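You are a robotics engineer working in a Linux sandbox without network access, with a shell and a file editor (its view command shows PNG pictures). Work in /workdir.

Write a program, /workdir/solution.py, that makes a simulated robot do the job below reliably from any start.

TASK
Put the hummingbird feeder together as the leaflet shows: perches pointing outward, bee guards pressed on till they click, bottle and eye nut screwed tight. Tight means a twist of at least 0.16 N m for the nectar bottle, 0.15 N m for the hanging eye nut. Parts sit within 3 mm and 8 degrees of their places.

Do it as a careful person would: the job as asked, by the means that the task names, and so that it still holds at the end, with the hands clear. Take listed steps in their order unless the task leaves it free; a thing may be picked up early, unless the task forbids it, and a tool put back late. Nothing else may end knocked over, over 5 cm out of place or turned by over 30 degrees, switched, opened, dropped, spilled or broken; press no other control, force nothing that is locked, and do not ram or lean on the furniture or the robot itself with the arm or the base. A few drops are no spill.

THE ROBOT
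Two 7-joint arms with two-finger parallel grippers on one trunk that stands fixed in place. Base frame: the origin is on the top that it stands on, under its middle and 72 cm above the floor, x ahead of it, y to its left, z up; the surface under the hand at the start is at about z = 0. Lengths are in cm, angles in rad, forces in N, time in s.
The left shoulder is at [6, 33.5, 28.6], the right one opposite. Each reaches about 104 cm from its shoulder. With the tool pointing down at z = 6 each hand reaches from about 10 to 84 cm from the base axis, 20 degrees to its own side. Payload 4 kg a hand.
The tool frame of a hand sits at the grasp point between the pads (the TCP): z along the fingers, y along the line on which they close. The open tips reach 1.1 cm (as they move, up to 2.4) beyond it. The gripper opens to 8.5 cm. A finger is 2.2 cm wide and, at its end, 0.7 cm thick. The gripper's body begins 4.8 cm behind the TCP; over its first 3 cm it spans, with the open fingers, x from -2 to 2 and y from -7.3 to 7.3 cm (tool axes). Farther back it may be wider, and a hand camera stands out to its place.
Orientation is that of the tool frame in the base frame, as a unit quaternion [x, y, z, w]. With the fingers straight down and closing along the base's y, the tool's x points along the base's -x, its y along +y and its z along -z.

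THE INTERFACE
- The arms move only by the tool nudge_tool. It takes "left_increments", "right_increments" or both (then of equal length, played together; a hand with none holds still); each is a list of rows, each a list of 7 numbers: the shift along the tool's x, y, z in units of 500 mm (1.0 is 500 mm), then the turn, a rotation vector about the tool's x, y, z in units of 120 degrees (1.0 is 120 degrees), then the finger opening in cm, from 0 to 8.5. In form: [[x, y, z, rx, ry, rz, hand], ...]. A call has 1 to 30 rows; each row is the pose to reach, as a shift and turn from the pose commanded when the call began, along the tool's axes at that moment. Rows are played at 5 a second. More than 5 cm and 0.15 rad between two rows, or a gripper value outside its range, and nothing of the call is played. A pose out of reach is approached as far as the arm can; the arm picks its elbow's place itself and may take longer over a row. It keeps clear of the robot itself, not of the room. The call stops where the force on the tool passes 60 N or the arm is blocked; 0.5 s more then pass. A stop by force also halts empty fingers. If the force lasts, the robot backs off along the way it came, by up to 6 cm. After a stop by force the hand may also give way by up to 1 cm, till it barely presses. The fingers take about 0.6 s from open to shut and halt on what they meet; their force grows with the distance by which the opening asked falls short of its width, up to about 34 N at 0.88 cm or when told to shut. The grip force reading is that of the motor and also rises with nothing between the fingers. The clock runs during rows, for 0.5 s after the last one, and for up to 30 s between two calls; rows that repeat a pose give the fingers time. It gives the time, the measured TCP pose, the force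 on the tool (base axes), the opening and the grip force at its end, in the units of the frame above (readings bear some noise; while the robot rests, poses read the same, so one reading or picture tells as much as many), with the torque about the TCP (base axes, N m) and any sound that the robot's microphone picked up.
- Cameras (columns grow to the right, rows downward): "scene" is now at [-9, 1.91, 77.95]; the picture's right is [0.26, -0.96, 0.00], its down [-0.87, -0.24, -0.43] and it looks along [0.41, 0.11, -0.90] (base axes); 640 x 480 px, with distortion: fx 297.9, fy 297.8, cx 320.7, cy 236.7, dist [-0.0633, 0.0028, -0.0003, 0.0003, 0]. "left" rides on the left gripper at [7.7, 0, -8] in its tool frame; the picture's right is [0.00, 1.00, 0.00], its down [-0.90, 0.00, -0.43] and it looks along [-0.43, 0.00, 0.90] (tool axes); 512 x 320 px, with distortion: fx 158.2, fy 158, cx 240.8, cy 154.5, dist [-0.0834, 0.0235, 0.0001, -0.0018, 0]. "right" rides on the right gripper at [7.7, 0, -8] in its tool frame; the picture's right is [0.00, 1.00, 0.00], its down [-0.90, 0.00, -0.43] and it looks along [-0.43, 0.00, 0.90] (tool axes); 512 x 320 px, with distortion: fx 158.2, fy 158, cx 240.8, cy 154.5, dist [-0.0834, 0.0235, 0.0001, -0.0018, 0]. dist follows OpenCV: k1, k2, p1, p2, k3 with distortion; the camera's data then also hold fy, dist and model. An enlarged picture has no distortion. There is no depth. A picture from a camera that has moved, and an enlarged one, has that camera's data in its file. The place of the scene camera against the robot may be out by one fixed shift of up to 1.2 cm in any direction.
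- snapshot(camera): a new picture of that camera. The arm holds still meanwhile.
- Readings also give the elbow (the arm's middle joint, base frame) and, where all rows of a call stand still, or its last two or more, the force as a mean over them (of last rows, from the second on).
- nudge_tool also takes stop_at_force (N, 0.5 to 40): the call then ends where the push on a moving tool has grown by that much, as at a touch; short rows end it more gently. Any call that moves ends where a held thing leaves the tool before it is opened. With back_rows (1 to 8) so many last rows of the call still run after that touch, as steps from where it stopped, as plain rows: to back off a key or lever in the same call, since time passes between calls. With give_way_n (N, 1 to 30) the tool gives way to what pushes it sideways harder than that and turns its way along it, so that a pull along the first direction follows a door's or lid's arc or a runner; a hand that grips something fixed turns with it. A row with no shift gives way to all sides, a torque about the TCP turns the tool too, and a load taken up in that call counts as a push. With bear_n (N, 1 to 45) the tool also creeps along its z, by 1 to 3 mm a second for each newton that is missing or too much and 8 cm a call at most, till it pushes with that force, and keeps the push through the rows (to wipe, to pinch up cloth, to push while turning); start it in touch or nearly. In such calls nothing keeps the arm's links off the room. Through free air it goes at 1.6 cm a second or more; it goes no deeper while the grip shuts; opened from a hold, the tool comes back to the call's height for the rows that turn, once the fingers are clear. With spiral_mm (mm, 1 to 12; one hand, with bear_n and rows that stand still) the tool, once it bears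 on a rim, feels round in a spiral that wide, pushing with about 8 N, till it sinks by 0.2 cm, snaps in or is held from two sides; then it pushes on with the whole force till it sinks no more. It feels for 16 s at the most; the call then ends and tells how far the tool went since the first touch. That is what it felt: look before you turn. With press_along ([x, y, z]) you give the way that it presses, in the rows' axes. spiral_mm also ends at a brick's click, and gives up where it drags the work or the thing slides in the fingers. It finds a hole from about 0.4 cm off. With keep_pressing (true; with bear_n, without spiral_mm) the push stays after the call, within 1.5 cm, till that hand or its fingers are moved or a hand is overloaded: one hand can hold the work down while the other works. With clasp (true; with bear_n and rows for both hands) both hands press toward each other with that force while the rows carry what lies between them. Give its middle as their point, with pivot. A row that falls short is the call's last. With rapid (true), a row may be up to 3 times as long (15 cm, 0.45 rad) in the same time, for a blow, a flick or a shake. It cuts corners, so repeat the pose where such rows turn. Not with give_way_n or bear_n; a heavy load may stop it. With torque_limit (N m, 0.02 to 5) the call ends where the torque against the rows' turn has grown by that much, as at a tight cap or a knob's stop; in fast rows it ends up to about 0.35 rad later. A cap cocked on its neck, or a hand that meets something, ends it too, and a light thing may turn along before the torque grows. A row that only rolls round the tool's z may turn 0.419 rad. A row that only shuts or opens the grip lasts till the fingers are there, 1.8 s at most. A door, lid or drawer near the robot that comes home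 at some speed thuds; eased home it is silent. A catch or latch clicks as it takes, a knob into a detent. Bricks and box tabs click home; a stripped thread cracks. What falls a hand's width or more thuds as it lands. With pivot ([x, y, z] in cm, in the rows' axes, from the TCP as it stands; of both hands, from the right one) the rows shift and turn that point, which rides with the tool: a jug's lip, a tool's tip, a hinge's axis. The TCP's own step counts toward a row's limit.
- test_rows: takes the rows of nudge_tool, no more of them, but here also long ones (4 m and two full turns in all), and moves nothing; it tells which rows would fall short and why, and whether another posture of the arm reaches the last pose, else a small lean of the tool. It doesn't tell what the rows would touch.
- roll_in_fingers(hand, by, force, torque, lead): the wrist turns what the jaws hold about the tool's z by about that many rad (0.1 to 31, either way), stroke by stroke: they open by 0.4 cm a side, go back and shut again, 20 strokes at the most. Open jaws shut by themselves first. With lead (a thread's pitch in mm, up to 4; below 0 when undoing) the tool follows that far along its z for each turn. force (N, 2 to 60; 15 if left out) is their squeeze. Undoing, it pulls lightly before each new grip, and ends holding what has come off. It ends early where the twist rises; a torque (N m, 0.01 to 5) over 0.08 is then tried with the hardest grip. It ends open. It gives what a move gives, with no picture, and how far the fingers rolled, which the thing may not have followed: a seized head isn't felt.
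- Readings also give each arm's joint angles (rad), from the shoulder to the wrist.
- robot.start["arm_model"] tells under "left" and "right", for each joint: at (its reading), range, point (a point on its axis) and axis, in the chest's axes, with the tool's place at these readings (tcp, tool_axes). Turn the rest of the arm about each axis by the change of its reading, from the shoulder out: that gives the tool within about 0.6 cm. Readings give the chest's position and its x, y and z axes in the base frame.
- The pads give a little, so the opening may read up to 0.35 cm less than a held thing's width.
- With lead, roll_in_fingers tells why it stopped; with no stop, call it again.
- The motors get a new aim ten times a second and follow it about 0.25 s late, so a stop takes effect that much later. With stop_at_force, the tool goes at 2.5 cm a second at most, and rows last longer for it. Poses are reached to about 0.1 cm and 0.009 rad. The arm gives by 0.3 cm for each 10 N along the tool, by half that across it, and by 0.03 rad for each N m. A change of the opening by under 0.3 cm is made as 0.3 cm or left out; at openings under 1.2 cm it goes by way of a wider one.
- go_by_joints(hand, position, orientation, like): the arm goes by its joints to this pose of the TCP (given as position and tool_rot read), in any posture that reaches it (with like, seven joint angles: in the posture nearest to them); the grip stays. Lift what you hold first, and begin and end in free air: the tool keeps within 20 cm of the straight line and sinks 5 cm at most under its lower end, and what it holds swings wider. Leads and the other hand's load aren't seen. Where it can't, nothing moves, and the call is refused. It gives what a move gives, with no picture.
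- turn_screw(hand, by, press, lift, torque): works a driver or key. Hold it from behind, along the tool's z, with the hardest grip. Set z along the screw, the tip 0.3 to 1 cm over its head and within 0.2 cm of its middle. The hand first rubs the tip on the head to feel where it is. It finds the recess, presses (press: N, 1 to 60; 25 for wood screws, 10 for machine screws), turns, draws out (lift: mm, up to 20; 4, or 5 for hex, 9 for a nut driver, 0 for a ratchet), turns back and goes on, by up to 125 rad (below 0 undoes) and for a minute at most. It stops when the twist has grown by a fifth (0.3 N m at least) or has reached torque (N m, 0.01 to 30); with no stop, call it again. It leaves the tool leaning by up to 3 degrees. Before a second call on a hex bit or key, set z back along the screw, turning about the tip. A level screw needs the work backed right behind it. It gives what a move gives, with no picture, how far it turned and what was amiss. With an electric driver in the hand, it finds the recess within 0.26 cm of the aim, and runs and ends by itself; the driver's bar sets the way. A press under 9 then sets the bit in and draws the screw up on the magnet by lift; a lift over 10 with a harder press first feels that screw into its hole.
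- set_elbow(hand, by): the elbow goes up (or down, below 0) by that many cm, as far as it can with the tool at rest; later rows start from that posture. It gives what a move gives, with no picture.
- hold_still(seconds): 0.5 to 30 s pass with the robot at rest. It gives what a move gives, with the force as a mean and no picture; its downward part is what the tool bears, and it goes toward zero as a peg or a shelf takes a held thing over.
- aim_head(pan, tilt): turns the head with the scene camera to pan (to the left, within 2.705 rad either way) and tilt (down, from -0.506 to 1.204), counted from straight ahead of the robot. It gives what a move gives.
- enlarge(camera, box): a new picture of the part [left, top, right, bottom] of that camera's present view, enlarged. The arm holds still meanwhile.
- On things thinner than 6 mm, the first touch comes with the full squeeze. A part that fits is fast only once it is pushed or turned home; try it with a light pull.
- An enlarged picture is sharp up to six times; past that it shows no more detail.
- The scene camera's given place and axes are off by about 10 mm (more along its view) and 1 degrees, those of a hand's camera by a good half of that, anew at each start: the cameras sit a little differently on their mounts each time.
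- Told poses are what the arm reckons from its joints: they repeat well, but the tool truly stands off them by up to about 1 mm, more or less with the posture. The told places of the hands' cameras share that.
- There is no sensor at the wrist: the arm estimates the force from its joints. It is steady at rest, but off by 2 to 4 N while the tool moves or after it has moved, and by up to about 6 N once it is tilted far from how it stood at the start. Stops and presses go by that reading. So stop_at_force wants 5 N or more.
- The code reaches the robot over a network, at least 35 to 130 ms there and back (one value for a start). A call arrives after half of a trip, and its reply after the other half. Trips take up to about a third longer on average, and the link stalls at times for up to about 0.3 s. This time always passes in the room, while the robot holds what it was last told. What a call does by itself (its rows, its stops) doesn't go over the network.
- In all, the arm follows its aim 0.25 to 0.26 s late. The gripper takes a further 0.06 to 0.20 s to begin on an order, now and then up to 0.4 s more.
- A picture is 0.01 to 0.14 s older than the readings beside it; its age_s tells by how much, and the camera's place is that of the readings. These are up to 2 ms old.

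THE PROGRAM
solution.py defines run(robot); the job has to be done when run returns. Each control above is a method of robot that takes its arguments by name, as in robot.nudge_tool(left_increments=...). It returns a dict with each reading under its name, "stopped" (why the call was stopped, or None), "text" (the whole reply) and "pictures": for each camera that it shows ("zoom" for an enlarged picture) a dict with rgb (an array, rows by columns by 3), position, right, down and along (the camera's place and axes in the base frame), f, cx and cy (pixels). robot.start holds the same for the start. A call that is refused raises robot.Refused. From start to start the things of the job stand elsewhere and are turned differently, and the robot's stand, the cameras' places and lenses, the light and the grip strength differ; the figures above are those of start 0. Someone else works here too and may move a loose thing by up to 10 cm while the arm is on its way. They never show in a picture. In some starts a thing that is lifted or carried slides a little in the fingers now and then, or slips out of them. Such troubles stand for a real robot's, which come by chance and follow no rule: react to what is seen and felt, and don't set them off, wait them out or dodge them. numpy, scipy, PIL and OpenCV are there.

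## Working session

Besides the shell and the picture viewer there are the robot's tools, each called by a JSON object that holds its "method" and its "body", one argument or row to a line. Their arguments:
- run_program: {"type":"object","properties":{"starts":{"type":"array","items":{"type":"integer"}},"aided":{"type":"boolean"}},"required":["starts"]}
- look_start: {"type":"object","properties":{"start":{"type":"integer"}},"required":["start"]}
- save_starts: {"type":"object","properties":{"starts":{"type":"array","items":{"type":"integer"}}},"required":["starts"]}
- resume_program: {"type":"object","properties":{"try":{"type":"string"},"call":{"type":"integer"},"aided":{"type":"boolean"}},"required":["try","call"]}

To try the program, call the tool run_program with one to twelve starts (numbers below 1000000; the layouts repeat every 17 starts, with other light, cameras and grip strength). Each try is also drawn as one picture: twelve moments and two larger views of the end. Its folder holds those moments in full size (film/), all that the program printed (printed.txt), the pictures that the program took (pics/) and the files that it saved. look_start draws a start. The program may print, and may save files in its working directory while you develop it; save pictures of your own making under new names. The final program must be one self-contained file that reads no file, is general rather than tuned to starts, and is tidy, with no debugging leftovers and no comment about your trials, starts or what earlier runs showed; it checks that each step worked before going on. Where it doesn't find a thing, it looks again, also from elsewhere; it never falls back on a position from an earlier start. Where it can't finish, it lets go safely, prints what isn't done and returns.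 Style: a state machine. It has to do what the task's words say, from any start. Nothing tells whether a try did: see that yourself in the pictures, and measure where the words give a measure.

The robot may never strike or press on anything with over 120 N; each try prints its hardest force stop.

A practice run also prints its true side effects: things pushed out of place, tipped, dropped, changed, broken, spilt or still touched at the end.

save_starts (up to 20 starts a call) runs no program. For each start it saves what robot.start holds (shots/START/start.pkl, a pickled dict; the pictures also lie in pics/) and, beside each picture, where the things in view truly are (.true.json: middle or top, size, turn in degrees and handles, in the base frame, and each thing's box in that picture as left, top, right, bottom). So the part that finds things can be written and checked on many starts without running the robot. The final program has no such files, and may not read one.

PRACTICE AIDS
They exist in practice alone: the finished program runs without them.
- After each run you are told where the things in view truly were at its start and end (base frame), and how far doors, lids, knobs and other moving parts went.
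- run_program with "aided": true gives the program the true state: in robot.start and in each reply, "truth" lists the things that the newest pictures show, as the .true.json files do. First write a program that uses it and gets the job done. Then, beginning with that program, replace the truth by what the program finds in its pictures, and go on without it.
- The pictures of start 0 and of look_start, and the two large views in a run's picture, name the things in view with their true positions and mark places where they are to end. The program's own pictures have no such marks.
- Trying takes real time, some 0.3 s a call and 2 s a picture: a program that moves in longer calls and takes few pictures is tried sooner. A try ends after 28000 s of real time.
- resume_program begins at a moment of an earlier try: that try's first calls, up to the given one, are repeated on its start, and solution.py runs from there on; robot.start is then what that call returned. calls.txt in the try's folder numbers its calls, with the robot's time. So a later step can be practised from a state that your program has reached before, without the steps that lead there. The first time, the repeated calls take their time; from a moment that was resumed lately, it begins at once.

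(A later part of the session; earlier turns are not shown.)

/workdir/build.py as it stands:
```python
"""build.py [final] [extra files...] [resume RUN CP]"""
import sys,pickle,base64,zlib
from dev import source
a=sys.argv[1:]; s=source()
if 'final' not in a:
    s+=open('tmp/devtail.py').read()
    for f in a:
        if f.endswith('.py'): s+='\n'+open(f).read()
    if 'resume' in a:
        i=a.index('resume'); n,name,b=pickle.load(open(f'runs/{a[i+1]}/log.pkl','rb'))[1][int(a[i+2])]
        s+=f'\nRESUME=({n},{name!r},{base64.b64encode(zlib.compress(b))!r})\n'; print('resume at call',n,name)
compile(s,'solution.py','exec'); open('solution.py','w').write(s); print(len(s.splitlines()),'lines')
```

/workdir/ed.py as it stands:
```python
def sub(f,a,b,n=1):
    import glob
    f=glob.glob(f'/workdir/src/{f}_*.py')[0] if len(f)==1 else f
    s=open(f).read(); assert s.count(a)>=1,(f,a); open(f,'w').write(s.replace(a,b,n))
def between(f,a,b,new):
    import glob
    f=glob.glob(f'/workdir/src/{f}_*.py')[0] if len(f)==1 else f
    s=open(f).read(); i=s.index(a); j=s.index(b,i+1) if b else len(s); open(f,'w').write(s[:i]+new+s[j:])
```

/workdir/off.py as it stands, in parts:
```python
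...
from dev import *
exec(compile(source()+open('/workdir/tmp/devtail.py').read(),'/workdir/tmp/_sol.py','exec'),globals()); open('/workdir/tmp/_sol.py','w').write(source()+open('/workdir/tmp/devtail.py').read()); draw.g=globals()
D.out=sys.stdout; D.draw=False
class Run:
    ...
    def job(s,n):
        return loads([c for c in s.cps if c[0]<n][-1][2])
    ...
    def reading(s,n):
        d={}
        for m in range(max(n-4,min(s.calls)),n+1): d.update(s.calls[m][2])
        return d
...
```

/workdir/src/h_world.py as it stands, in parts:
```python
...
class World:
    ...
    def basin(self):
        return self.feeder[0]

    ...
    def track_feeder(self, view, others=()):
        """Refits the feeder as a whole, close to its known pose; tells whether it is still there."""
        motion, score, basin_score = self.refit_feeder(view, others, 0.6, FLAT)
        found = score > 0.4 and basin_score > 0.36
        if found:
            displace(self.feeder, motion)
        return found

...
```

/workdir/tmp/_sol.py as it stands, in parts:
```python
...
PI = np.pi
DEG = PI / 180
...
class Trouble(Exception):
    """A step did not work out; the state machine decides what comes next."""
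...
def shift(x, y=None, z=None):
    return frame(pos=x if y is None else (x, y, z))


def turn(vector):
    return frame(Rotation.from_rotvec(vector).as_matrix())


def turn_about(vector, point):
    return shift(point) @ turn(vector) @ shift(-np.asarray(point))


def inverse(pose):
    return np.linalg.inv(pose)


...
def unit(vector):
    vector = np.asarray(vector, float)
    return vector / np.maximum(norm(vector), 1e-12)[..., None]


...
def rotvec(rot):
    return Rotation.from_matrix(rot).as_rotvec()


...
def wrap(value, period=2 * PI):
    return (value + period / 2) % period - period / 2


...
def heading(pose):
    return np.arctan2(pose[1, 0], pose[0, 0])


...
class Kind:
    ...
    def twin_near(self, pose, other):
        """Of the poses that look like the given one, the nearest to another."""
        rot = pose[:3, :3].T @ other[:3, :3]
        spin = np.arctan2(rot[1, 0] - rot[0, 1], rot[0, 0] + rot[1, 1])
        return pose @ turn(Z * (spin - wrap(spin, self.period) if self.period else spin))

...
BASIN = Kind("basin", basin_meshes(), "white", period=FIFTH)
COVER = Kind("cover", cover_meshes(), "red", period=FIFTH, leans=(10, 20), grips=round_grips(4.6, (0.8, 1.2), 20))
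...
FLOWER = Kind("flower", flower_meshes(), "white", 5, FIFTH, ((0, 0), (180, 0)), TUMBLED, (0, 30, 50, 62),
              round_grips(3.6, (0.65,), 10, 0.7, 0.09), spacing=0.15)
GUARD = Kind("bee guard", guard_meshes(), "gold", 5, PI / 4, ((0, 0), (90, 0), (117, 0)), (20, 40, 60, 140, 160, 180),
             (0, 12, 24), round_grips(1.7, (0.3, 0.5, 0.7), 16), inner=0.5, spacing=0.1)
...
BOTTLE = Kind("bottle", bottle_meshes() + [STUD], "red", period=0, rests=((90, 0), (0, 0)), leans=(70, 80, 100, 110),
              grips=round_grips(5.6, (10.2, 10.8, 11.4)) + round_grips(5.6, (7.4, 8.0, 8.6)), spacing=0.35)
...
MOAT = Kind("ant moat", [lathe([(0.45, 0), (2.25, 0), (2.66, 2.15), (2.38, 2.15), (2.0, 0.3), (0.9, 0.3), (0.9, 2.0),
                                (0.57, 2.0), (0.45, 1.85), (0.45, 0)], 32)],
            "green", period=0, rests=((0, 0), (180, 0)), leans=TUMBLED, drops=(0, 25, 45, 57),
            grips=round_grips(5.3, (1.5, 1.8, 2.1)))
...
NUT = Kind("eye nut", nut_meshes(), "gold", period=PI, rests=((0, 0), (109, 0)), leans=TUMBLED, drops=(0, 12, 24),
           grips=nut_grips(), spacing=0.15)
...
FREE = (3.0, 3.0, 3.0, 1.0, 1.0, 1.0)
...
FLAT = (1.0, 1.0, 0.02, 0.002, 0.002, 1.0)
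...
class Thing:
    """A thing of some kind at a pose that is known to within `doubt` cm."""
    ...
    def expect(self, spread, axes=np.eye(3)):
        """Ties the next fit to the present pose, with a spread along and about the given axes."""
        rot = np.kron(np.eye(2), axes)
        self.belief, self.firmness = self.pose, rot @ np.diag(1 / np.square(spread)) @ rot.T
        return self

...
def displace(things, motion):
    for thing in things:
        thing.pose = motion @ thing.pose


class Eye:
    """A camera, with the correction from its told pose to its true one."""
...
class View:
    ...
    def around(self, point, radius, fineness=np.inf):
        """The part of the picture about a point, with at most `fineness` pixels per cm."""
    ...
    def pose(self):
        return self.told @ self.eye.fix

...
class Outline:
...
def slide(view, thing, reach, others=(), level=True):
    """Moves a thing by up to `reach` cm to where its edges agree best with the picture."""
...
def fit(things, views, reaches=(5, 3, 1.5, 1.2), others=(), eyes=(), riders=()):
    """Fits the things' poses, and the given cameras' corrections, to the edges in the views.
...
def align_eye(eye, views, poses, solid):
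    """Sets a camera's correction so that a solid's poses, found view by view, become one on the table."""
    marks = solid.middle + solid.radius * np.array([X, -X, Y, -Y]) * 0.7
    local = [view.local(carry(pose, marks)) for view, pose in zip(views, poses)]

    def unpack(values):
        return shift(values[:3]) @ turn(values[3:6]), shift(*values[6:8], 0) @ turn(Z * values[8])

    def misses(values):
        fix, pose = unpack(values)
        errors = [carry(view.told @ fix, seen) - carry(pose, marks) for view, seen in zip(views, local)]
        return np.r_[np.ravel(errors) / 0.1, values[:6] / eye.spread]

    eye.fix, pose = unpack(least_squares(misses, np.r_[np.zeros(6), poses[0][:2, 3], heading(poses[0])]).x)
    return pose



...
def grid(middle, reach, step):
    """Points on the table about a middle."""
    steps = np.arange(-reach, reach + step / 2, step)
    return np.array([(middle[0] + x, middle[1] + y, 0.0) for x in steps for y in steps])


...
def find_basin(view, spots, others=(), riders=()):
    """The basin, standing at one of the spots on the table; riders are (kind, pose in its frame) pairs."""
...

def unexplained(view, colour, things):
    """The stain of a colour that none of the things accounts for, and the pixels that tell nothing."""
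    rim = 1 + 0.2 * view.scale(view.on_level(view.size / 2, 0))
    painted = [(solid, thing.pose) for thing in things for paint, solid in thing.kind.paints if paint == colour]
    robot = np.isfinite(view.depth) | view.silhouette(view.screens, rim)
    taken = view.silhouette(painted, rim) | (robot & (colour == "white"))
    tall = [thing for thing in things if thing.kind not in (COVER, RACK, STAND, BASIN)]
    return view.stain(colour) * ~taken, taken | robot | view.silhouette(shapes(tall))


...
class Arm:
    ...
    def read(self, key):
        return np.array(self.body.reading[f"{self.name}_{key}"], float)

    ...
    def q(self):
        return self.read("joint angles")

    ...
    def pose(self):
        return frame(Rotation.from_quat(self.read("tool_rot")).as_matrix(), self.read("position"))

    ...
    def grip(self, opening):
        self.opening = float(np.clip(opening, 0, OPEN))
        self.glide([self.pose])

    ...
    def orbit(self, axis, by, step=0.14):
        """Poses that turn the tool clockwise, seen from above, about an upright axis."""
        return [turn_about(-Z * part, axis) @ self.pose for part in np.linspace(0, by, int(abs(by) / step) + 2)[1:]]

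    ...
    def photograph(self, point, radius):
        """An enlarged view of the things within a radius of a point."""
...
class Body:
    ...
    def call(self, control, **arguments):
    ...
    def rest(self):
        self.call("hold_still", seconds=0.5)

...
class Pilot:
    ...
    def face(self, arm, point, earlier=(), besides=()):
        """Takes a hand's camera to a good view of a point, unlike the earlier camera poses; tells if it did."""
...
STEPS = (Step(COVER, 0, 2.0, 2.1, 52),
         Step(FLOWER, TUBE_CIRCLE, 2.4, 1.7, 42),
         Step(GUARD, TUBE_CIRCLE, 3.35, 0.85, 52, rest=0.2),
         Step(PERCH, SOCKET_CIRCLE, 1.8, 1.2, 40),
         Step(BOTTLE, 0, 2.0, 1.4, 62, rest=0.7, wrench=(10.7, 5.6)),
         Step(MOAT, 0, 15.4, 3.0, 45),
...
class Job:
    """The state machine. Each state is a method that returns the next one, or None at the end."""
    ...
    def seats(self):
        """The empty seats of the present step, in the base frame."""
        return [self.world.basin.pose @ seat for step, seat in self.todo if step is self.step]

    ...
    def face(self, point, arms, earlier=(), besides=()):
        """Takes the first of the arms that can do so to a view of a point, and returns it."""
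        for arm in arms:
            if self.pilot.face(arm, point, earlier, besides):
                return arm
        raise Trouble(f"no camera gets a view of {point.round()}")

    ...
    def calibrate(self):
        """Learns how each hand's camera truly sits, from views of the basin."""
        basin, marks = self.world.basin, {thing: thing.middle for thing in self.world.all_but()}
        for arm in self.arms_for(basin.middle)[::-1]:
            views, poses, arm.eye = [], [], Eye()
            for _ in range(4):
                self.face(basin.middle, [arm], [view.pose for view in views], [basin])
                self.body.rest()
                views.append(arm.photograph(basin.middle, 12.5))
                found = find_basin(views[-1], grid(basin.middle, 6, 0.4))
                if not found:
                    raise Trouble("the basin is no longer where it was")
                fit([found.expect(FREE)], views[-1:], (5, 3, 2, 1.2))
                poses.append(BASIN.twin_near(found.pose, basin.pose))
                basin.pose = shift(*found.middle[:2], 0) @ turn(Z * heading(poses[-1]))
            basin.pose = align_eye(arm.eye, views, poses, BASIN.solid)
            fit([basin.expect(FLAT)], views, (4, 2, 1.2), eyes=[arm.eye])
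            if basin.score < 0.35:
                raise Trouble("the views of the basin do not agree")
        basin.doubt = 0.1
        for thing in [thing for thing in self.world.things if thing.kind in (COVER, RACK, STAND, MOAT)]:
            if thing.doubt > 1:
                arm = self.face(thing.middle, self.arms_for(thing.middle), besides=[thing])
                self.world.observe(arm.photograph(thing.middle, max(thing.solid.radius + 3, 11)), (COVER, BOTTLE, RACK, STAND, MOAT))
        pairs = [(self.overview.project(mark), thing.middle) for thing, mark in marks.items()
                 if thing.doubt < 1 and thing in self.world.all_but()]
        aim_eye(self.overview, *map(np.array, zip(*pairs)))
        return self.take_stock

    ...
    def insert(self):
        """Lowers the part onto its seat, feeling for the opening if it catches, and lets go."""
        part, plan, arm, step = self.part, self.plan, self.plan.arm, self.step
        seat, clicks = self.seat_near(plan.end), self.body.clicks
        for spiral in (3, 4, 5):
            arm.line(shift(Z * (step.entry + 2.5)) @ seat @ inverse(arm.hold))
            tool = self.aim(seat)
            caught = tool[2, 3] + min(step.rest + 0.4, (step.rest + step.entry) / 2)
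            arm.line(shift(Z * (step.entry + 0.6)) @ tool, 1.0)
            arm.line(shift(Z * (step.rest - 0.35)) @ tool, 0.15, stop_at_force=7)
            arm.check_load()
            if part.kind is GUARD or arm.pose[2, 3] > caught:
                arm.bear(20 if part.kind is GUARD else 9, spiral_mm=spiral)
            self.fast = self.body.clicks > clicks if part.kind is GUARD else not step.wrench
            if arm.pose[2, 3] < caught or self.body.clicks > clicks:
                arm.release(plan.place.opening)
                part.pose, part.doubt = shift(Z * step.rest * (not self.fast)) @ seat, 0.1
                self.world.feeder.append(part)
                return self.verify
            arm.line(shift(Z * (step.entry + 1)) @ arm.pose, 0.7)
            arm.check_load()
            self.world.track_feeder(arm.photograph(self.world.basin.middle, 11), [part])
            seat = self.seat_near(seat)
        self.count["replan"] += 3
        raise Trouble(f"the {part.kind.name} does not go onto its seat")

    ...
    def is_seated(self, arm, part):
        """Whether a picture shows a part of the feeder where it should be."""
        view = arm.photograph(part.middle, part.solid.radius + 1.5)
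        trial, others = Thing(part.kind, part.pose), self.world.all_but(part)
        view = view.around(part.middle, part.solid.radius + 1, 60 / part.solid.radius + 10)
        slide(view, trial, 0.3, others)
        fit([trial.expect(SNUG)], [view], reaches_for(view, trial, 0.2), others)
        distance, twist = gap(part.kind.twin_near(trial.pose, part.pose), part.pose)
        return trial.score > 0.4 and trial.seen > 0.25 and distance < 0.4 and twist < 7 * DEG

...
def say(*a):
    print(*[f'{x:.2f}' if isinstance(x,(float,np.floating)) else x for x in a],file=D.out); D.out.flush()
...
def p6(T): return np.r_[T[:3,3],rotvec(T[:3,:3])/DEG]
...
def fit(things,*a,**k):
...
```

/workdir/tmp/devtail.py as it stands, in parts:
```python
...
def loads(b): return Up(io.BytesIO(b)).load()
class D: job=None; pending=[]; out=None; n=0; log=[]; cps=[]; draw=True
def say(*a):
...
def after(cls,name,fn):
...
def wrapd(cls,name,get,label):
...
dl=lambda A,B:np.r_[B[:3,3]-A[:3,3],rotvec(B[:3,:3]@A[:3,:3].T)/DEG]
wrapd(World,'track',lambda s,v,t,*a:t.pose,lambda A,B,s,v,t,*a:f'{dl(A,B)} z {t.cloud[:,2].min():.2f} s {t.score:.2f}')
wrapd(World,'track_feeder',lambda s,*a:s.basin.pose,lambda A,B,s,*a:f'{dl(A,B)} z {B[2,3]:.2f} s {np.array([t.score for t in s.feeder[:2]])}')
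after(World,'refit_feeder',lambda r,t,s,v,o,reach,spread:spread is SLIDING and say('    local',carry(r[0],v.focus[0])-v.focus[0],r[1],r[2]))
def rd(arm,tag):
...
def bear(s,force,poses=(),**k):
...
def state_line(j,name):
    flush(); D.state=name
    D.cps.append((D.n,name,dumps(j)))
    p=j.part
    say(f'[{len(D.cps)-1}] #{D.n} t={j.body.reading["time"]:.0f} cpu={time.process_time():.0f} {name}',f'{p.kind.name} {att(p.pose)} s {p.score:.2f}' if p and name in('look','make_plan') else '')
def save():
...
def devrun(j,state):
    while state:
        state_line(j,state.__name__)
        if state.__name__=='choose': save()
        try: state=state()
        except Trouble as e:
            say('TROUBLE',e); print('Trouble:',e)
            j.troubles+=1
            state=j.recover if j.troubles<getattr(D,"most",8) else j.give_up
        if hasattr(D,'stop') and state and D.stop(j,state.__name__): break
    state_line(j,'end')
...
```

```bash
cd /workdir && cat src/c_parts.py
```

```text
# ---------------------------------------------------------------- the things on the table

USUAL, RESTING, LEANING = range(3)


class Grip:
    """A way to pinch a part: the closing axis, the places that the pads should cover, and the width.

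    Only an exact grip is good enough for putting the part on the feeder.
    """

    def __init__(self, axis, places, width, exact=True):
        self.axis, self.places, self.width, self.exact = unit(axis), np.array(places, float), width, exact


def round_grips(width, heights, count=12, spread=0.0, off_centre=0.0):
    """Grips across the z axis, from evenly spaced sides."""
    return [Grip(turn(Z * a)[:3, 0], carry(turn(Z * a), [(off_centre * (-1) ** k, y, z) for z in heights
                                                       for y in {-spread, 0.0, spread}]), width)
            for k, a in enumerate(np.arange(count) * 2 * PI / count)]


class Kind:
    """A sort of thing. Its z axis points up when it is assembled.

    period: the turn about z that leaves it looking the same, 0 if any does.
    rests: the (tilt, spin) angles in degrees at which it lies on a table, the handiest first.
    leans: other tilts at which it may be found.
    drops: how far it may be tipped from its handiest rest and still fall back when it is let go.
    """

    def __init__(self, name, meshes, colour=None, count=1, period=2 * PI, rests=((0, 0),), leans=(),
                 drops=(), grips=(), inner=1.0, spacing=0.25):
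        self.name, self.colour, self.count, self.period = name, colour, count, period
        self.grips, self.inner = list(grips), inner
        self.solid = Solid(*meshes, spacing=spacing)
        self.tree = cKDTree(self.solid.cloud)
        self.spacing, self.paints = spacing, [(colour, self.solid)]
        self.girth = norm(self.solid.points[:, :2]).max()
        self.balls = np.pad(thinned(self.solid.cloud, self.solid.radius / 3.5), ((0, 0), (0, 1)), constant_values=0.1)
        self.twins = [turn(Z * a) for a in np.arange(0, 2 * PI - 0.01, period or PI / 6)]
        self.rests = [turn(Y * tilt * DEG) @ turn(Z * spin * DEG) for tilt, spin in rests]
        self.drops = [[turn(turn(Z * a)[:3, 1] * tip * DEG) @ self.rests[0] for a in np.arange(16 if tip else 1) * PI / 8]
                      for tip in drops]
        spins = np.arange(0, period, PI / 6) if period > PI / 2 else [0.0]
        tipped = [turn(Y * tilt * DEG) @ turn(Z * spin) for tilt in leans for spin in spins]
        self.attitudes, self.ranks = [], []
        for k, lie in enumerate(self.rests + tipped):
            span = max(period, 0.1) if abs(lie[2, 2]) > 0.999 else 2 * PI
            yaws = np.arange(0, span - 0.01, np.clip(0.8 / self.solid.radius, 4 * DEG, 15 * DEG))
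            self.attitudes += [self.lowered(turn(Z * yaw) @ lie) for yaw in yaws]
            self.ranks += [USUAL if k == 0 else RESTING if k < len(rests) else LEANING] * len(yaws)
        self.attitudes = np.array(self.attitudes)

    def lowered(self, pose, level=0.0):
        """The pose, moved up or down until the lowest point is at a level."""
        return shift(0, 0, level - carry(pose, self.solid.points)[:, 2].min()) @ pose

    def twin_near(self, pose, other):
        """Of the poses that look like the given one, the nearest to another."""
        rot = pose[:3, :3].T @ other[:3, :3]
        spin = np.arctan2(rot[1, 0] - rot[0, 1], rot[0, 0] + rot[1, 1])
        return pose @ turn(Z * (spin - wrap(spin, self.period) if self.period else spin))

    def at_rest(self, pose):
        """The nearest pose in which it would lie on the table, and how far it has to tip for that."""
        up = pose[2, :3]
        ups = [(rest @ twin)[2, :3] for rest in self.rests for twin in self.twins]
        if self.period < PI / 2:
            ups = [np.r_[unit(up[:2] + 1e-9) * norm(other[:2]), other[2]] for other in ups]
        nearest = min(ups, key=lambda other: angle(up, other))
        tip = rotvec(swing(pose[:3, :3] @ nearest, Z)[:3, :3])
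        return self.lowered(turn_about(tip, carry(pose, self.solid.middle)) @ pose), norm(tip)


def pipe(inner, outer, bottom, top, sides=24):
    return lathe([(inner, bottom), (outer, bottom), (outer, top), (inner, top), (inner, bottom)], sides)


def disc(radius, bottom, top, sides=24):
    return lathe([(0, bottom), (radius, bottom), (radius, top), (0, top)], sides)


def basin_meshes():
    dish = lathe([(0, 0), (7.02, 0), (7.02, 2.0), (6.62, 2.0), (6.62, 0.3), (1.6, 0.3), (1.6, 3.4),
                  (1.32, 3.4), (1.32, 1.0), (0, 1.0)], 48)
    tube = lathe([(0, 0.25), (0.37, 0.25), (0.37, 3.9), (0.3, 4.08), (0.17, 4.08), (0.17, 4.05), (0, 4.05)], 16)
    socket = lathe([(0, 0), (0.72, 0), (0.72, 1.8), (0.44, 1.8), (0.325, 1.65), (0.325, 0.4), (0, 0.4)],
                   4, np.sqrt(2))
    return [dish] + repeated(5, placed(shift(TUBE_CIRCLE, 0, 0), tube),
                             placed(shift(SOCKET_CIRCLE, 0, 0) @ turn(Z * PI / 4), socket))


def cover_meshes():
    plate = lathe([(1.9, 0), (7.2, 0), (7.2, 0.35), (2.3, 0.35), (2.3, 1.4), (1.9, 1.4), (1.9, 0)], 48)
    return [plate] + repeated(5, placed(shift(TUBE_CIRCLE, 0, 0), disc(0.485, 0.34, 0.355, 16)))


def flower_meshes():
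    phi = np.arange(40) * PI / 20
    aside = wrap(phi, 2 * PI / 5) / (PI / 5)
    edge = 1.905 - 0.2 * aside ** 2 - 0.05 * aside ** 4
    rings = [(0.7, 0.2), (edge, 0.37), (edge, 0.89), (0.7, 0.75), (0.7, 0.2)]
    petals = skin([np.column_stack([r * np.cos(phi), r * np.sin(phi), z + 0 * phi]) for r, z in rings])
    return [petals, lathe([(0.45, 0), (0.91, 0), (0.91, 0.9), (0.575, 0.9), (0.45, 0.77), (0.45, 0)])]


def guard_meshes():
    arc, around = np.linspace(0, PI, 9)[:, None], np.arange(10) * PI / 5
    out = 0.083 * np.cos(around)
    rib = skin(np.stack([(0.767 + out) * np.cos(arc), 0.083 * np.sin(around) + 0 * arc,
                         0.7 + (0.865 + out) * np.sin(arc)], -1))
    return [pipe(0.79, 0.856, 0, 0.7)] + [placed(turn(Z * k * PI / 4), rib) for k in range(4)]


def perch_meshes():
    return [block((-0.635, 0.635), (-0.635, 0.635), (0, 1.29), 0.08),
            block((-0.29, 0.29), (-0.29, 0.29), (-1.2, 0.1), 0.05),
            block((0, 3.4), (-0.24, 0.24), (0.36, 0.84), 0.07), rod((3.4, -1.5, 0.6), (3.4, 1.5, 0.6), 0.3)]


def perch_grips():
    face = [(x, 0, z) for x in (-0.35, 0.35) for z in (0.4, 0.9)]
    shaft = [(x, 0, 0.6) for x in (1.2, 1.85, 2.5)]
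    ends = [(1.53, y, 0.6) for y in (-0.4, 0, 0.4)]
    return ([Grip(axis, face, 1.3) for axis in (Y, -Y)]
            + [Grip(axis, shaft, 0.5, exact=False) for axis in (Y, -Y, Z, -Z)]
            + [Grip(axis, ends, 4.35, exact=False) for axis in (X, -X)])


def nut_meshes():
    return [lathe([(0, 0.9), (0.51, 0.9), (0.51, 0), (1.18, 0), (1.18, 1.11), (0, 1.11)]),
            placed(shift(0, 0, 2.6) @ turn(Y * PI / 2), hoop(1.2, 0.233))]


def nut_grips():
    eye = [(0, y, z) for y in (-0.8, 0.8) for z in (1.8, 2.6, 3.4)]
    return ([Grip(axis, eye, 0.47) for axis in (X, -X)]
            + [Grip(axis, [(0, 0, z) for z in (0.3, 0.55, 0.8)], 2.37, exact=False) for axis in (X, -X, Y, -Y)]
            + [Grip(axis, [(0, 0, z) for z in (2.3, 2.6, 2.9)], 2.87, exact=False) for axis in (Y, -Y)])


def bottle_meshes():
    return [lathe([(0, 0), (1.2, 0), (1.2, 1.4), (2.17, 1.4), (2.17, 1.9), (1.4, 1.9), (2.5, 3.4), (2.8, 4.2),
                   (2.8, 12.3), (2.7, 12.65), (2.45, 12.9), (2.45, 13.35), (0, 13.35)], 32)]


def rack_meshes():
    posts = [block((-0.88, 0.88), (0.82, 2.58), (0.5, 2.6)), block((-0.8, 0.8), (-0.75, -0.25), (0.5, 2.95))]
    return [block((-15.45, 15.45), (-2.93, 2.93), (0, 1.1))] + [
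        placed(shift(6.6 * k, 0, 0), post) for k in range(-2, 3) for post in posts]


TUBE_CIRCLE, SOCKET_CIRCLE, FIFTH = 4.7, 8.15, 2 * PI / 5
STUD = disc(0.38, 13.3, 16.35, 16)
TUMBLED = np.arange(20, 180, 20)

BASIN = Kind("basin", basin_meshes(), "white", period=FIFTH)
COVER = Kind("cover", cover_meshes(), "red", period=FIFTH, leans=(10, 20), grips=round_grips(4.6, (0.8, 1.2), 20))
COVER.paints.append(("white", Solid(disc(1.9, 0, 1.4))))
FLOWER = Kind("flower", flower_meshes(), "white", 5, FIFTH, ((0, 0), (180, 0)), TUMBLED, (0, 30, 50, 62),
              round_grips(3.6, (0.65,), 10, 0.7, 0.09), spacing=0.15)
GUARD = Kind("bee guard", guard_meshes(), "gold", 5, PI / 4, ((0, 0), (90, 0), (117, 0)), (20, 40, 60, 140, 160, 180),
             (0, 12, 24), round_grips(1.7, (0.3, 0.5, 0.7), 16), inner=0.5, spacing=0.1)
PERCH = Kind("perch", perch_meshes(), "green", 5, rests=((23.5, 0), (174, 0), (88, 108), (88, -108)), leans=TUMBLED,
             drops=(0, 15, 28, 45), grips=perch_grips(), inner=0.3, spacing=0.15)
BOTTLE = Kind("bottle", bottle_meshes() + [STUD], "red", period=0, rests=((90, 0), (0, 0)), leans=(70, 80, 100, 110),
              grips=round_grips(5.6, (10.2, 10.8, 11.4)) + round_grips(5.6, (7.4, 8.0, 8.6)), spacing=0.35)
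BOTTLE.paints += [("gold", Solid(STUD)), ("white", BOTTLE.solid)]
MOAT = Kind("ant moat", [lathe([(0.45, 0), (2.25, 0), (2.66, 2.15), (2.38, 2.15), (2.0, 0.3), (0.9, 0.3), (0.9, 2.0),
                                (0.57, 2.0), (0.45, 1.85), (0.45, 0)], 32)],
            "green", period=0, rests=((0, 0), (180, 0)), leans=TUMBLED, drops=(0, 25, 45, 57),
            grips=round_grips(5.3, (1.5, 1.8, 2.1)))
MOAT.paints.append(("white", MOAT.solid))
NUT = Kind("eye nut", nut_meshes(), "gold", period=PI, rests=((0, 0), (109, 0)), leans=TUMBLED, drops=(0, 12, 24),
           grips=nut_grips(), spacing=0.15)
RACK = Kind("rack", rack_meshes(), "wood", inner=0.5, spacing=0.35)
STAND = Kind("stand", [block((-3.55, 3.55), (-3.55, 3.55), (0, 1.1)), pipe(1.3, 2.4, 0.5, 2.75)], "wood",
             period=PI / 2, inner=0.5, spacing=0.3)
SHEET = turn(Y * PI / 6)
LEAFLET = Kind("leaflet", [placed(SHEET, block((0, 0.3), (-21.2, 21.2), (0, 30.3))),
                           block((0, 18.8), (-21.2, 21.2), (0, 0.2))], inner=0.0, spacing=1.0)
LEAFLET.paints = [(colour, LEAFLET.solid) for colour in ("red", "green", "gold", "wood", "white")]
TABLE_SIZE = np.array([123.5, 86.0])
TABLE = Kind("table", [block(*np.outer(TABLE_SIZE, [-0.5, 0.5]), (-0.05, 0))], period=PI, inner=0.0, spacing=10)
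PARTS = (COVER, FLOWER, GUARD, PERCH, BOTTLE, MOAT, NUT)
BY_SIZE = (COVER, BOTTLE, RACK, STAND, MOAT, FLOWER, PERCH, NUT, GUARD)
```

```bash
cd /workdir && python - <<'E'
exec(open('ed.py').read())
between('j','''            views, poses, arm.eye = [], [], Eye()''','''        basin.doubt = 0.1''','''            views, arm.eye = [], Eye()
            for _ in range(4):
                self.face(basin.middle, [arm], [view.pose for view in views], [basin])
                self.body.rest()
                views.append(arm.photograph(basin.middle, 12.5))
                basin.pose = basin_near(views[-1], basin).pose
            if not calibrate_eye(arm.eye, views, basin):
                raise Trouble("the views of the basin do not agree")
''')
sub('f','''def unexplained(view''','''def basin_near(view, basin):
    """The bare basin as a view shows it, not far from where it was."""
    found = find_basin(view, grid(basin.middle, 6, 0.4))
    if not found:
        raise Trouble("the basin is no longer where it was")
    found.pose = BASIN.twin_near(found.pose, basin.pose)
    return found


def calibrate_eye(eye, views, basin):
    """Fits a camera's correction and the basin's pose to views from several sides; tells whether they agree."""
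    for _ in range(4):
        poses = []
        for view in views:
            found, trials = basin_near(view, basin), []
            for depth in (0, -1, 1):
                trials.append(Thing(BASIN, shift(depth * unit(found.middle - view.pose[:3, 3])) @ found.pose))
                fit([trials[-1].expect(FREE)], [view], (5, 3, 2, 1.2))
                if trials[-1].score > 0.7:
                    break
            poses.append(max(trials, key=lambda trial: trial.score).pose)
        basin.pose = align_eye(eye, views, poses, BASIN.solid)
        fit([basin.expect(FLAT)], views, (4, 2, 1.2), eyes=[eye])
        if basin.score > 0.7:
            break
    return basin.score > 0.55


def unexplained(view''')
sub('e',"eye.fix, pose = unpack(least_squares(misses, np.r_[np.zeros(6), poses[0][:2, 3], heading(poses[0])]).x)\n    return pose\n\n","guess = np.r_[np.zeros(6), poses[0][:2, 3], heading(poses[0])]\n    eye.fix, pose = unpack(least_squares(misses, guess, loss=\"soft_l1\", f_scale=2.0).x)\n    return pose\n")
E
cat > tmp/c2.py <<'E'
exec(open('off.py').read())
rng=np.random.default_rng(int(sys.argv[1]))
for name in sys.argv[2:]:
  R=Run(name)
  cal=[k for k,c in enumerate(R.cps) if c[1]=='calibrate'][-1]
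  shots=[n for n in R.shots if n>R.cps[cal][0]][:8]
  for ns in (shots[:4],shots[4:]):
    j=R.job(ns[0]); basin=j.world.basin; views=[]; t=time.process_time()
    for a in j.body.arms: a.eye=Eye()
    err=shift(rng.normal(0,.4,3))@turn(rng.normal(0,.005,3))
    for n in ns:
        v,arm=R.view(n,j); v.told=v.told@err; views.append(v); basin.pose=basin_near(v,basin).pose
    ok=calibrate_eye(arm.eye,views,basin)
    say(name,arm.name,ok,p6(arm.eye.fix),p6(err@arm.eye.fix),p6(basin.pose)[[0,1,2,5]],basin.score,time.process_time()-t)
E
python tmp/c2.py 1 012_start13 012_start0 012_start2 > tmp/o1.txt & python tmp/c2.py 2 012_start13 012_start4 012_start9 012_start6 > tmp/o2.txt; wait; cat tmp/o1.txt tmp/o2.txt
```

```text
012_start13 left True [-0.25 -0.37 -0.11  0.64 -0.61  0.09] [-0.11 -0.04  0.03  0.26 -0.35  0.22] [48.65 -6.2   0.05 -0.75] 0.76 66.73
012_start13 right True [ 0.35  0.76 -0.98 -0.33 -0.39  0.47] [ 0.14  0.99 -0.83 -0.24 -0.39  0.63] [48.59 -6.36 -0.01 -1.14] 0.75 78.51
012_start0 left True [ 1.22 -0.32  0.21 -0.03  0.44 -0.09] [ 0.92 -0.39  0.02  0.15  0.45 -0.18] [ 28.49  17.11   0.05 -17.64] 0.73 64.75
012_start0 right True [-0.04  0.84  0.1  -0.74 -0.06 -0.24] [-0.36  0.74  0.1  -0.82  0.31  0.05] [ 28.37  17.07  -0.   -18.1 ] 0.77 68.51
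012_start2 left True [ 1.05  1.05 -0.25 -0.64  0.03  0.08] [-0.04  0.29 -0.32 -0.76  0.1   0.15] [ 36.69  20.45   0.06 -10.42] 0.74 58.62
012_start2 right True [-0.05  0.39 -0.28 -0.68  0.11  0.11] [ 0.8  -0.05 -0.42 -0.09  0.29  0.31] [ 36.46  20.47   0.   -10.55] 0.74 69.35
012_start13 left True [-0.2   0.15  0.19  0.93 -0.85 -0.1 ] [-0.12 -0.06  0.02  0.23 -0.33  0.23] [48.65 -6.2   0.05 -0.76] 0.75 67.13
012_start13 right True [ 0.24  0.68 -0.94 -0.09 -0.57  0.6 ] [ 0.11  0.99 -0.83 -0.25 -0.29  0.51] [48.59 -6.36 -0.01 -0.99] 0.75 79.02
012_start4 right True [-0.81  0.54  0.73  0.17 -0.27  0.37] [-0.94  0.22  0.91  0.14 -0.11  0.19] [52.74 -5.66  0.   11.05] 0.78 66.82
012_start4 left True [ 0.07  0.2   0.16 -0.41 -0.58  0.11] [ 0.12 -0.16  0.49 -0.36 -0.49  0.23] [52.78 -5.78  0.01 11.88] 0.74 64.87
012_start9 right True [0.5  0.52 0.51 0.61 0.57 0.9 ] [0.09 0.83 1.33 0.14 0.08 0.46] [50.9   4.67 -0.01 -9.91] 0.75 65.47
012_start9 left True [-0.56 -0.82 -0.27 -0.68 -0.04 -0.09] [-0.22 -0.77  0.16 -0.47  0.02 -0.01] [50.86  4.91  0.05 -9.62] 0.76 67.75
012_start6 left True [ 0.26 -0.18  1.37  0.25 -0.09 -0.47] [ 0.2   0.17  0.92  0.13 -0.02  0.05] [ 28.33  19.18   0.05 -18.37] 0.76 41.37
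012_start6 right True [ 0.94  0.62 -0.01 -0.45  0.02 -0.47] [ 0.63  0.19 -0.23 -0.18 -0.05 -0.09] [ 28.31  18.91   0.01 -18.83] 0.73 49.09
```

```bash
cd /workdir && time python -m cProfile -s tottime tmp/c2.py 1 012_start0 | head -24; env | grep -i -E 'omp|blas|mkl'; python - <<'E'
import numpy as np,time
A=np.eye(4);t=time.process_time();w=time.time()
for i in range(20000): np.linalg.inv(A)
print((time.process_time()-t)/2e4,(time.time()-w)/2e4)
E
```

```text
012_start0 left True [ 0.78 -0.72 -0.12  0.51  0.2  -0.27] [ 0.91 -0.39  0.02  0.13  0.46 -0.15] [ 28.5   17.11   0.05 -17.67] 0.73 47.46
012_start0 right True [-0.13  0.51 -0.04 -0.89  0.29 -0.12] [-0.35  0.74  0.11 -0.81  0.29  0.04] [ 28.37  17.07  -0.   -18.08] 0.77 48.57
         3273326 function calls (3256993 primitive calls) in 51.620 seconds

   Ordered by: internal time

   ncalls  tottime  percall  cumtime  percall filename:lineno(function)
     5172   16.778    0.003   33.268    0.006 _sol.py:799(hidden)
    16764    9.370    0.001    9.370    0.001 _sol.py:813(<genexpr>)
     1293    2.554    0.002   38.407    0.030 _sol.py:821(__init__)
     1024    2.184    0.002    2.184    0.002 {matchTemplate}
    26627    1.915    0.000    1.932    0.000 _sol.py:70(cross)
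    42568    1.540    0.000    1.540    0.000 {method 'reduce' of 'numpy.ufunc' objects}
    46725    1.060    0.000    1.349    0.000 _sol.py:55(carry)
    45542    0.870    0.000    0.870    0.000 {built-in method numpy._core._multiarray_umath.c_einsum}
    31013    0.853    0.000    1.655    0.000 _linalg.py:557(inv)
      622    0.713    0.001    2.643    0.004 _sol.py:856(seek)
     8453    0.705    0.000    0.843    0.000 numeric.py:1219(roll)
     1244    0.642    0.001    0.642    0.001 {remap}
     5484    0.632    0.000    1.077    0.000 _sol.py:224(facing)
    45542    0.561    0.000    1.583    0.000 _sol.py:61(norm)
      719    0.522    0.001    1.202    0.002 _sol.py:739(slopes)
      274    0.499    0.002    0.499    0.002 {GaussianBlur}
    21742    0.433    0.000    1.157    0.000 _sol.py:65(unit)
1.1029685449999998e-05 1.1032307147979736e-05
real	0m52.426s
user	1m26.200s
sys	0m12.935s
```

```bash
cd /workdir && python - <<'E'
exec(open('ed.py').read())
between('f','def basin_near(view','def unexplained(view','''def sight_basin(view, basin):
    """The bare basin's pose as one view alone shows it, not far from where it was."""
    found, trials = find_basin(view, grid(basin.middle, 6, 0.4)), []
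    if not found:
        raise Trouble("the basin is no longer where it was")
    for depth in (0, -1, 1):
        trials.append(Thing(BASIN, shift(depth * unit(found.middle - view.pose[:3, 3])) @ found.pose))
        fit([trials[-1].expect(FREE)], [view], (5, 3, 2, 1.2))
        if trials[-1].score > 0.7:
            break
    return BASIN.twin_near(max(trials, key=lambda trial: trial.score).pose, basin.pose)


def calibrate_eye(eye, views, poses, basin):
    """Fits a camera's correction and the basin's pose to views and what each shows; tells whether they agree."""
    for attempt in range(4):
        basin.pose = align_eye(eye, views, [sight_basin(view, basin) for view in views] if attempt else poses, BASIN.solid)
        fit([basin.expect(FLAT)], views, (4, 2, 1.2), eyes=[eye])
        if basin.score > 0.68:
            break
    return basin.score > 0.55


''')
between('j','''            views, arm.eye = [], Eye()''','''        basin.doubt = 0.1''','''            views, poses, arm.eye = [], [], Eye()
            for _ in range(4):
                self.face(basin.middle, [arm], [view.pose for view in views], [basin])
                self.body.rest()
                views.append(arm.photograph(basin.middle, 12.5))
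                poses.append(sight_basin(views[-1], basin))
                basin.pose = shift(*poses[-1][:2, 3], 0) @ turn(Z * heading(poses[-1]))
            if not calibrate_eye(arm.eye, views, poses, basin):
                raise Trouble("the views of the basin do not agree")
''')
sub('j','''            if part.kind is GUARD or arm.pose[2, 3] > caught:
                arm.bear(20 if part.kind is GUARD else 9, spiral_mm=spiral)
''','''            if arm.pose[2, 3] > caught:
                arm.bear(9, spiral_mm=spiral)
''')
sub('j','twist < 7 * DEG','twist < 9 * DEG')
sub('tmp/devtail.py',"        if hasattr(D,'stop')","        if j.body.reading['time']>getattr(D,'limit',2600) or time.time()-D.t0>getattr(D,'wall',4500): say('LIMIT'); print('LIMIT'); break\n        if hasattr(D,'stop')")
sub('tmp/devtail.py',"class D: job=None;","class D: t0=time.time(); job=None;")
sub('tmp/devtail.py',"cpu={time.process_time():.0f} {name}","cpu={time.process_time():.0f} w={time.time()-D.t0:.0f} {name}")
E
cat > tmp/x4.py <<'E'
def setup(job):
    job.todo=[(st,se) for st in STEPS for se in st.seats[:1] if st.kind in (COVER,GUARD,FLOWER,BOTTLE,MOAT,NUT)]
    D.limit=1250; D.wall=2400; D.most=5
def spun(self,arm,most):
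    w=self.world; view=arm.photograph(w.basin.middle,11); near=view.around(w.basin.middle,12,14)
    others=[*w.feeder[1:]]; res=[]
    for a in np.arange(-0.05,most+0.1,0.05):
        m=turn_about(-Z*a,w.basin.middle); b=Thing(BASIN,m@w.basin.pose)
        res.append((slide(near,b,0.5,[Thing(t.kind,m@t.pose) for t in others]),a,b.pose))
    s,a,p=max(res,key=lambda r:r[0]); h=heading(w.basin.pose)
    displace(w.feeder,p@inverse(w.basin.pose)); ok=w.track_feeder(view)
    return wrap(h-heading(w.basin.pose),2*PI)
def twist(self,arm,axis,span):
    rd(arm,'shut'); st=D.__dict__.get('st') or {}; D.st=st; k=self.part.kind.name; st.setdefault(k,0.0)
    n=int(np.ceil(span/0.7))
    for i in range(n):
        p0=arm.pose; r=arm.bear(11,arm.orbit(axis,span/n),keep_pressing=True); d=-rotvec(arm.pose[:3,:3]@p0[:3,:3].T)[2]; st[k]+=d
        rd(arm,f'tot {st[k]:.2f}')
        if st[k]>(9 if self.part.kind is BOTTLE else 3):
            a=spun(self,arm,d); say('      spun',a)
            if a>0.12:
                for F in (4,8,12,18,4,8,12,18):
                    if abs(arm.q[6])>2.75: break
                    arm.bear(F,[arm.pose]*5,keep_pressing=True); rd(arm,f'F{F} still')
                    arm.bear(F,arm.orbit(axis,0.15,0.03),keep_pressing=True); rd(arm,f'F{F} turn'); self.body.call('hold_still',seconds=1.0); rd(arm,f'F{F} rest'); say('      spun',spun(self,arm,0.15))
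                arm.grip(arm.width+1); self.body.rest(); rd(arm,'open')
                return True
    return False
Job.twist=twist
E
python - <<'E'
exec(open('/workdir/ed.py').read())
sub('/workdir/tmp/devtail.py',"wrapd(World,'track_feeder',lambda s,*a:s.basin.pose,lambda A,B,s,*a:f'{dl(A,B)} z {B[2,3]:.2f} s {np.array([t.score for t in s.feeder[:2]])}')","after(World,'refit_feeder',lambda r,t,*a:setattr(D,'rf',r[1:]))\nwrapd(World,'track_feeder',lambda s,*a:s.basin.pose,lambda A,B,s,*a:f'{dl(A,B)} s {np.array(D.rf)}')")
E
python build.py tmp/x4.py
```

```text
2654 lines
```

{"method": "run_program", "body": {
  "starts": [0,4,6,13]
}}

```text
start 0: the program ran to its end; ended at 930 s after 433 calls; force stops 0; side effects: feeder rail was pushed out of place; picture: runs/013_start0/film.png
truly, at the start (base frame, cm): feeder basin middle [28.5, 16.4, 2.0], turned -90.0 degrees; basin cover middle [40.5, 36.0, 0.7], turned 55.0 degrees; feeder flower middle [22.9, -20.4, 0.5], turned 104.0 degrees; feeder perch middle [27.3, 65.2, 0.7], turned -171.0 degrees; feeder flower middle [28.4, -3.7, 0.5], turned 117.0 degrees; feeder perch middle [25.6, 31.6, 1.2], turned 154.0 degrees; feeder flower middle [27.9, 2.9, 0.5], turned -122.0 degrees; feeder perch middle [40.7, 50.5, 0.7], turned -23.0 degrees; feeder flower middle [18.6, -12.7, 0.5], turned -122.0 degrees; feeder perch middle [31.9, 40.6, 0.7], turned -117.0 degrees; feeder flower middle [48.1, -24.6, 0.5], turned 75.0 degrees; feeder perch middle [14.0, 32.9, 0.7], turned 151.0 degrees; ant moat middle [43.2, 9.5, 1.1], turned 62.0 degrees; bee guard middle [13.0, 20.1, 0.8], turned -147.0 degrees; bee guard middle [7.2, -12.5, 0.8], turned 1.0 degrees; bee guard middle [15.5, 12.9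, 0.8], turned 177.0 degrees
truly, at the end (base frame, cm): feeder basin middle [29.5, 32.2, 2.0], turned -113.0 degrees; basin cover middle [29.7, 32.7, 2.7], turned 31.0 degrees; feeder flower middle [22.9, -20.4, 0.5], turned 104.0 degrees; feeder perch middle [15.8, 66.2, 0.7], turned -143.0 degrees; feeder flower middle [33.2, 29.8, 2.9], turned 121.0 degrees; feeder perch middle [18.7, 34.0, 1.2], turned -170.0 degrees; feeder flower middle [28.3, 2.2, 0.5], turned -137.0 degrees; feeder perch middle [26.1, 25.0, 1.6], turned 165.0 degrees; feeder flower middle [18.6, -12.7, 0.5], turned -122.0 degrees; feeder perch middle [16.2, 49.7, 0.7], turned -120.0 degrees; feeder flower middle [48.1, -24.6, 0.5], turned 75.0 degrees; feeder perch middle [12.7, 30.8, 0.8], turned 154.0 degrees; ant moat middle [46.6, 8.5, 1.1], turned 52.0 degrees; bee guard middle [13.0, 20.1, 0.8], turned -147.0 degrees; bee guard middle [7.2, -12.5, 0.8], turned 1.0 degrees; bee guard middle [33.5, -24.6, 0.8], turned -41.0 degrees
Trouble: the bottle does not get tight
LIMIT

start 4: the program ran to its end; ended at 854 s after 442 calls; force stops 0; side effects: feeder moat is still touched; picture: runs/013_start4/film.png
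truly, at the start (base frame, cm): feeder basin middle [53.3, -5.6, 2.0], turned 11.0 degrees; basin cover middle [85.9, -6.9, 0.7], turned 85.0 degrees; feeder flower middle [40.8, 17.4, 0.5], turned 4.0 degrees; feeder perch middle [80.9, 16.8, 1.1], turned 15.0 degrees; feeder flower middle [46.8, 10.5, 0.5], turned -44.0 degrees; feeder perch middle [83.7, -1.0, 0.8], turned -112.0 degrees; feeder flower middle [24.7, 29.6, 0.5], turned 171.0 degrees; feeder perch middle [48.9, 21.0, 0.7], turned 65.0 degrees; feeder flower middle [33.9, 6.7, 0.5], turned 3.0 degrees; feeder perch middle [83.3, 20.9, 0.7], turned -19.0 degrees; feeder flower middle [17.0, 22.5, 0.5], turned -117.0 degrees; feeder perch middle [99.2, 7.5, 0.7], turned 11.0 degrees; ant moat middle [26.0, 19.5, 1.1], turned 17.0 degrees; bee guard middle [16.5, -9.0, 0.8], turned -145.0 degrees; bee guard middle [3.7, 13.6, 0.8], turned -48.0 degrees; bee guard middle [54.1, 11.8, 0.8], turned 98.0 degrees
truly, at the end (base frame, cm): feeder basin middle [53.5, -6.1, 2.0], turned 18.0 degrees; basin cover middle [52.9, -6.3, 2.7], turned 90.0 degrees; feeder flower middle [40.8, 17.4, 0.5], turned 4.0 degrees; feeder perch middle [80.9, 16.8, 1.1], turned 15.0 degrees; feeder flower middle [46.8, 10.5, 0.5], turned -44.0 degrees; feeder perch middle [35.0, 15.0, 0.7], turned -179.0 degrees; feeder flower middle [24.7, 29.6, 0.5], turned 171.0 degrees; feeder perch middle [48.9, 21.0, 0.7], turned 65.0 degrees; feeder flower middle [57.5, -5.0, 2.9], turned -36.0 degrees; feeder perch middle [83.3, 20.9, 0.7], turned -19.0 degrees; feeder flower middle [17.0, 22.5, 0.5], turned -117.0 degrees; feeder perch middle [99.2, 7.5, 0.7], turned 11.0 degrees; ant moat middle [52.9, -6.3, 21.1], turned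 27.0 degrees; bee guard middle [16.5, -9.0, 0.8], turned -145.0 degrees; bee guard middle [3.7, 13.6, 0.8], turned -48.0 degrees; bee guard middle [57.3, -4.9, 4.2], turned 106.0 degrees
Trouble: the ant moat does not go onto its seat
Trouble: the ant moat does not go onto its seat
LIMIT

start 6: the program ran to its end; ended at 766 s after 415 calls; force stops 3, the hardest at 100 N; side effects: none; picture: runs/013_start6/film.png
truly, at the start (base frame, cm): feeder basin middle [28.4, 18.5, 2.0], turned -91.0 degrees; basin cover middle [37.7, 55.6, 0.7], turned 90.0 degrees; feeder flower middle [23.2, -24.0, 0.5], turned -67.0 degrees; feeder perch middle [29.3, 37.4, 1.1], turned 71.0 degrees; feeder flower middle [14.5, 26.5, 0.5], turned -160.0 degrees; feeder perch middle [17.3, 14.9, 0.7], turned -23.0 degrees; feeder flower middle [36.3, 1.7, 0.5], turned -164.0 degrees; feeder flower middle [28.4, -34.0, 0.5], turned 162.0 degrees; feeder perch middle [36.9, 40.0, 0.7], turned 123.0 degrees; feeder flower middle [48.8, -14.2, 0.5], turned -73.0 degrees; feeder perch middle [21.2, 51.0, 1.6], turned -40.0 degrees; ant moat middle [42.4, 18.4, 1.1], turned -145.0 degrees; bee guard middle [30.9, 29.5, 0.8], turned 167.0 degrees; bee guard middle [31.8, 6.7, 0.8], turned 170.0 degrees; bee guard middle [16.6, -19.7, 0.8], turned -48.0 degrees; bee guard middle [21.8, -3.9, 0.8], turned -163.0 degrees
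truly, at the end (base frame, cm): feeder basin middle [54.7, -1.6, 2.0], turned -113.0 degrees; basin cover middle [54.9, -1.0, 2.7], turned 175.0 degrees; feeder flower middle [23.2, -24.0, 0.5], turned -67.0 degrees; feeder perch middle [29.3, 37.4, 1.1], turned 71.0 degrees; feeder flower middle [14.5, 26.5, 0.5], turned -160.0 degrees; feeder perch middle [17.3, 14.9, 0.7], turned -23.0 degrees; feeder flower middle [58.4, -4.0, 2.9], turned 123.0 degrees; feeder flower middle [28.4, -34.0, 0.5], turned 162.0 degrees; feeder perch middle [36.9, 40.0, 0.7], turned 123.0 degrees; feeder flower middle [48.8, -14.2, 0.5], turned -73.0 degrees; feeder perch middle [21.2, 51.0, 1.6], turned -40.0 degrees; ant moat middle [55.0, -1.0, 16.6], turned -156.0 degrees; bee guard middle [30.9, 29.5, 0.8], turned 167.0 degrees; bee guard middle [31.9, 6.7, 0.8], turned 170.0 degrees; bee guard middle [16.6, -19.7, 0.8], turned -48.0 degrees; bee guard middle [58.5, -4.1, 4.2], turned -177.0 degrees
Trouble: the left arm finds no way to its goal
Trouble: the eye nut does not go onto its seat
Trouble: the left arm was stopped on its way: stopped (left hand): the force on the tool passed its limit at 79 N (the readings are from after the stop); the commanded pose is now the measured one
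Trouble: the left arm was stopped on its way: stopped (left hand): the force on the tool passed its limit at 100 N (the readings are from after the stop); the commanded pose is now the measured one
Trouble: the left arm was stopped on its way: stopped (left hand): the force on the tool passed its limit at 83 N (the readings are from after the stop); the commanded pose is now the measured one
Not done: eye nut

start 13: the program ran to its end; ended at 1061 s after 516 calls; force stops 0; side effects: none; picture: runs/013_start13/film.png
truly, at the start (base frame, cm): feeder basin middle [49.3, -6.4, 2.0], turned -1.0 degrees; basin cover middle [28.8, 3.9, 0.7], turned 28.0 degrees; feeder flower middle [75.7, -29.2, 0.5], turned -23.0 degrees; feeder perch middle [40.3, -22.9, 0.7], turned -130.0 degrees; feeder flower middle [62.2, -30.8, 0.5], turned 3.0 degrees; feeder perch middle [5.5, -20.6, 0.7], turned -9.0 degrees; feeder flower middle [77.2, -14.9, 0.5], turned 89.0 degrees; feeder perch middle [30.5, -4.5, 0.8], turned 178.0 degrees; feeder flower middle [91.2, -23.7, 0.5], turned -153.0 degrees; feeder perch middle [28.6, -19.0, 0.7], turned 146.0 degrees; feeder flower middle [61.2, -21.3, 0.5], turned -176.0 degrees; feeder perch middle [21.3, 9.6, 0.7], turned 166.0 degrees; ant moat middle [67.8, 1.0, 1.1], turned 61.0 degrees; bee guard middle [42.0, 14.9, 0.8], turned 170.0 degrees; bee guard middle [38.2, -12.1, 0.8], turned -159.0 degrees; bee guard middle [48.2, 6.9, 0.8], turned 147.0 degrees
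truly, at the end (base frame, cm): feeder basin middle [55.6, 18.7, 2.0], turned 60.0 degrees; basin cover middle [55.3, 18.3, 2.7], turned 60.0 degrees; feeder flower middle [75.7, -29.2, 0.5], turned -23.0 degrees; feeder perch middle [40.3, -22.9, 0.7], turned -130.0 degrees; feeder flower middle [62.2, -30.8, 0.5], turned 3.0 degrees; feeder perch middle [5.5, -20.6, 0.7], turned -9.0 degrees; feeder flower middle [77.2, -14.9, 0.5], turned 89.0 degrees; feeder perch middle [94.4, 11.8, 0.7], turned -27.0 degrees; feeder flower middle [91.2, -23.7, 0.5], turned -153.0 degrees; feeder perch middle [28.6, -19.0, 0.7], turned 146.0 degrees; feeder flower middle [57.7, 22.1, 2.9], turned -65.0 degrees; feeder perch middle [21.3, 9.6, 0.7], turned 166.0 degrees; ant moat middle [67.8, 1.0, 1.1], turned 61.0 degrees; bee guard middle [42.0, 22.2, 0.8], turned -103.0 degrees; bee guard middle [57.7, 22.2, 4.2], turned -120.0 degrees; bee guard middle [51.4, 24.9, 0.8], turned 39.0 degrees
LIMIT
```

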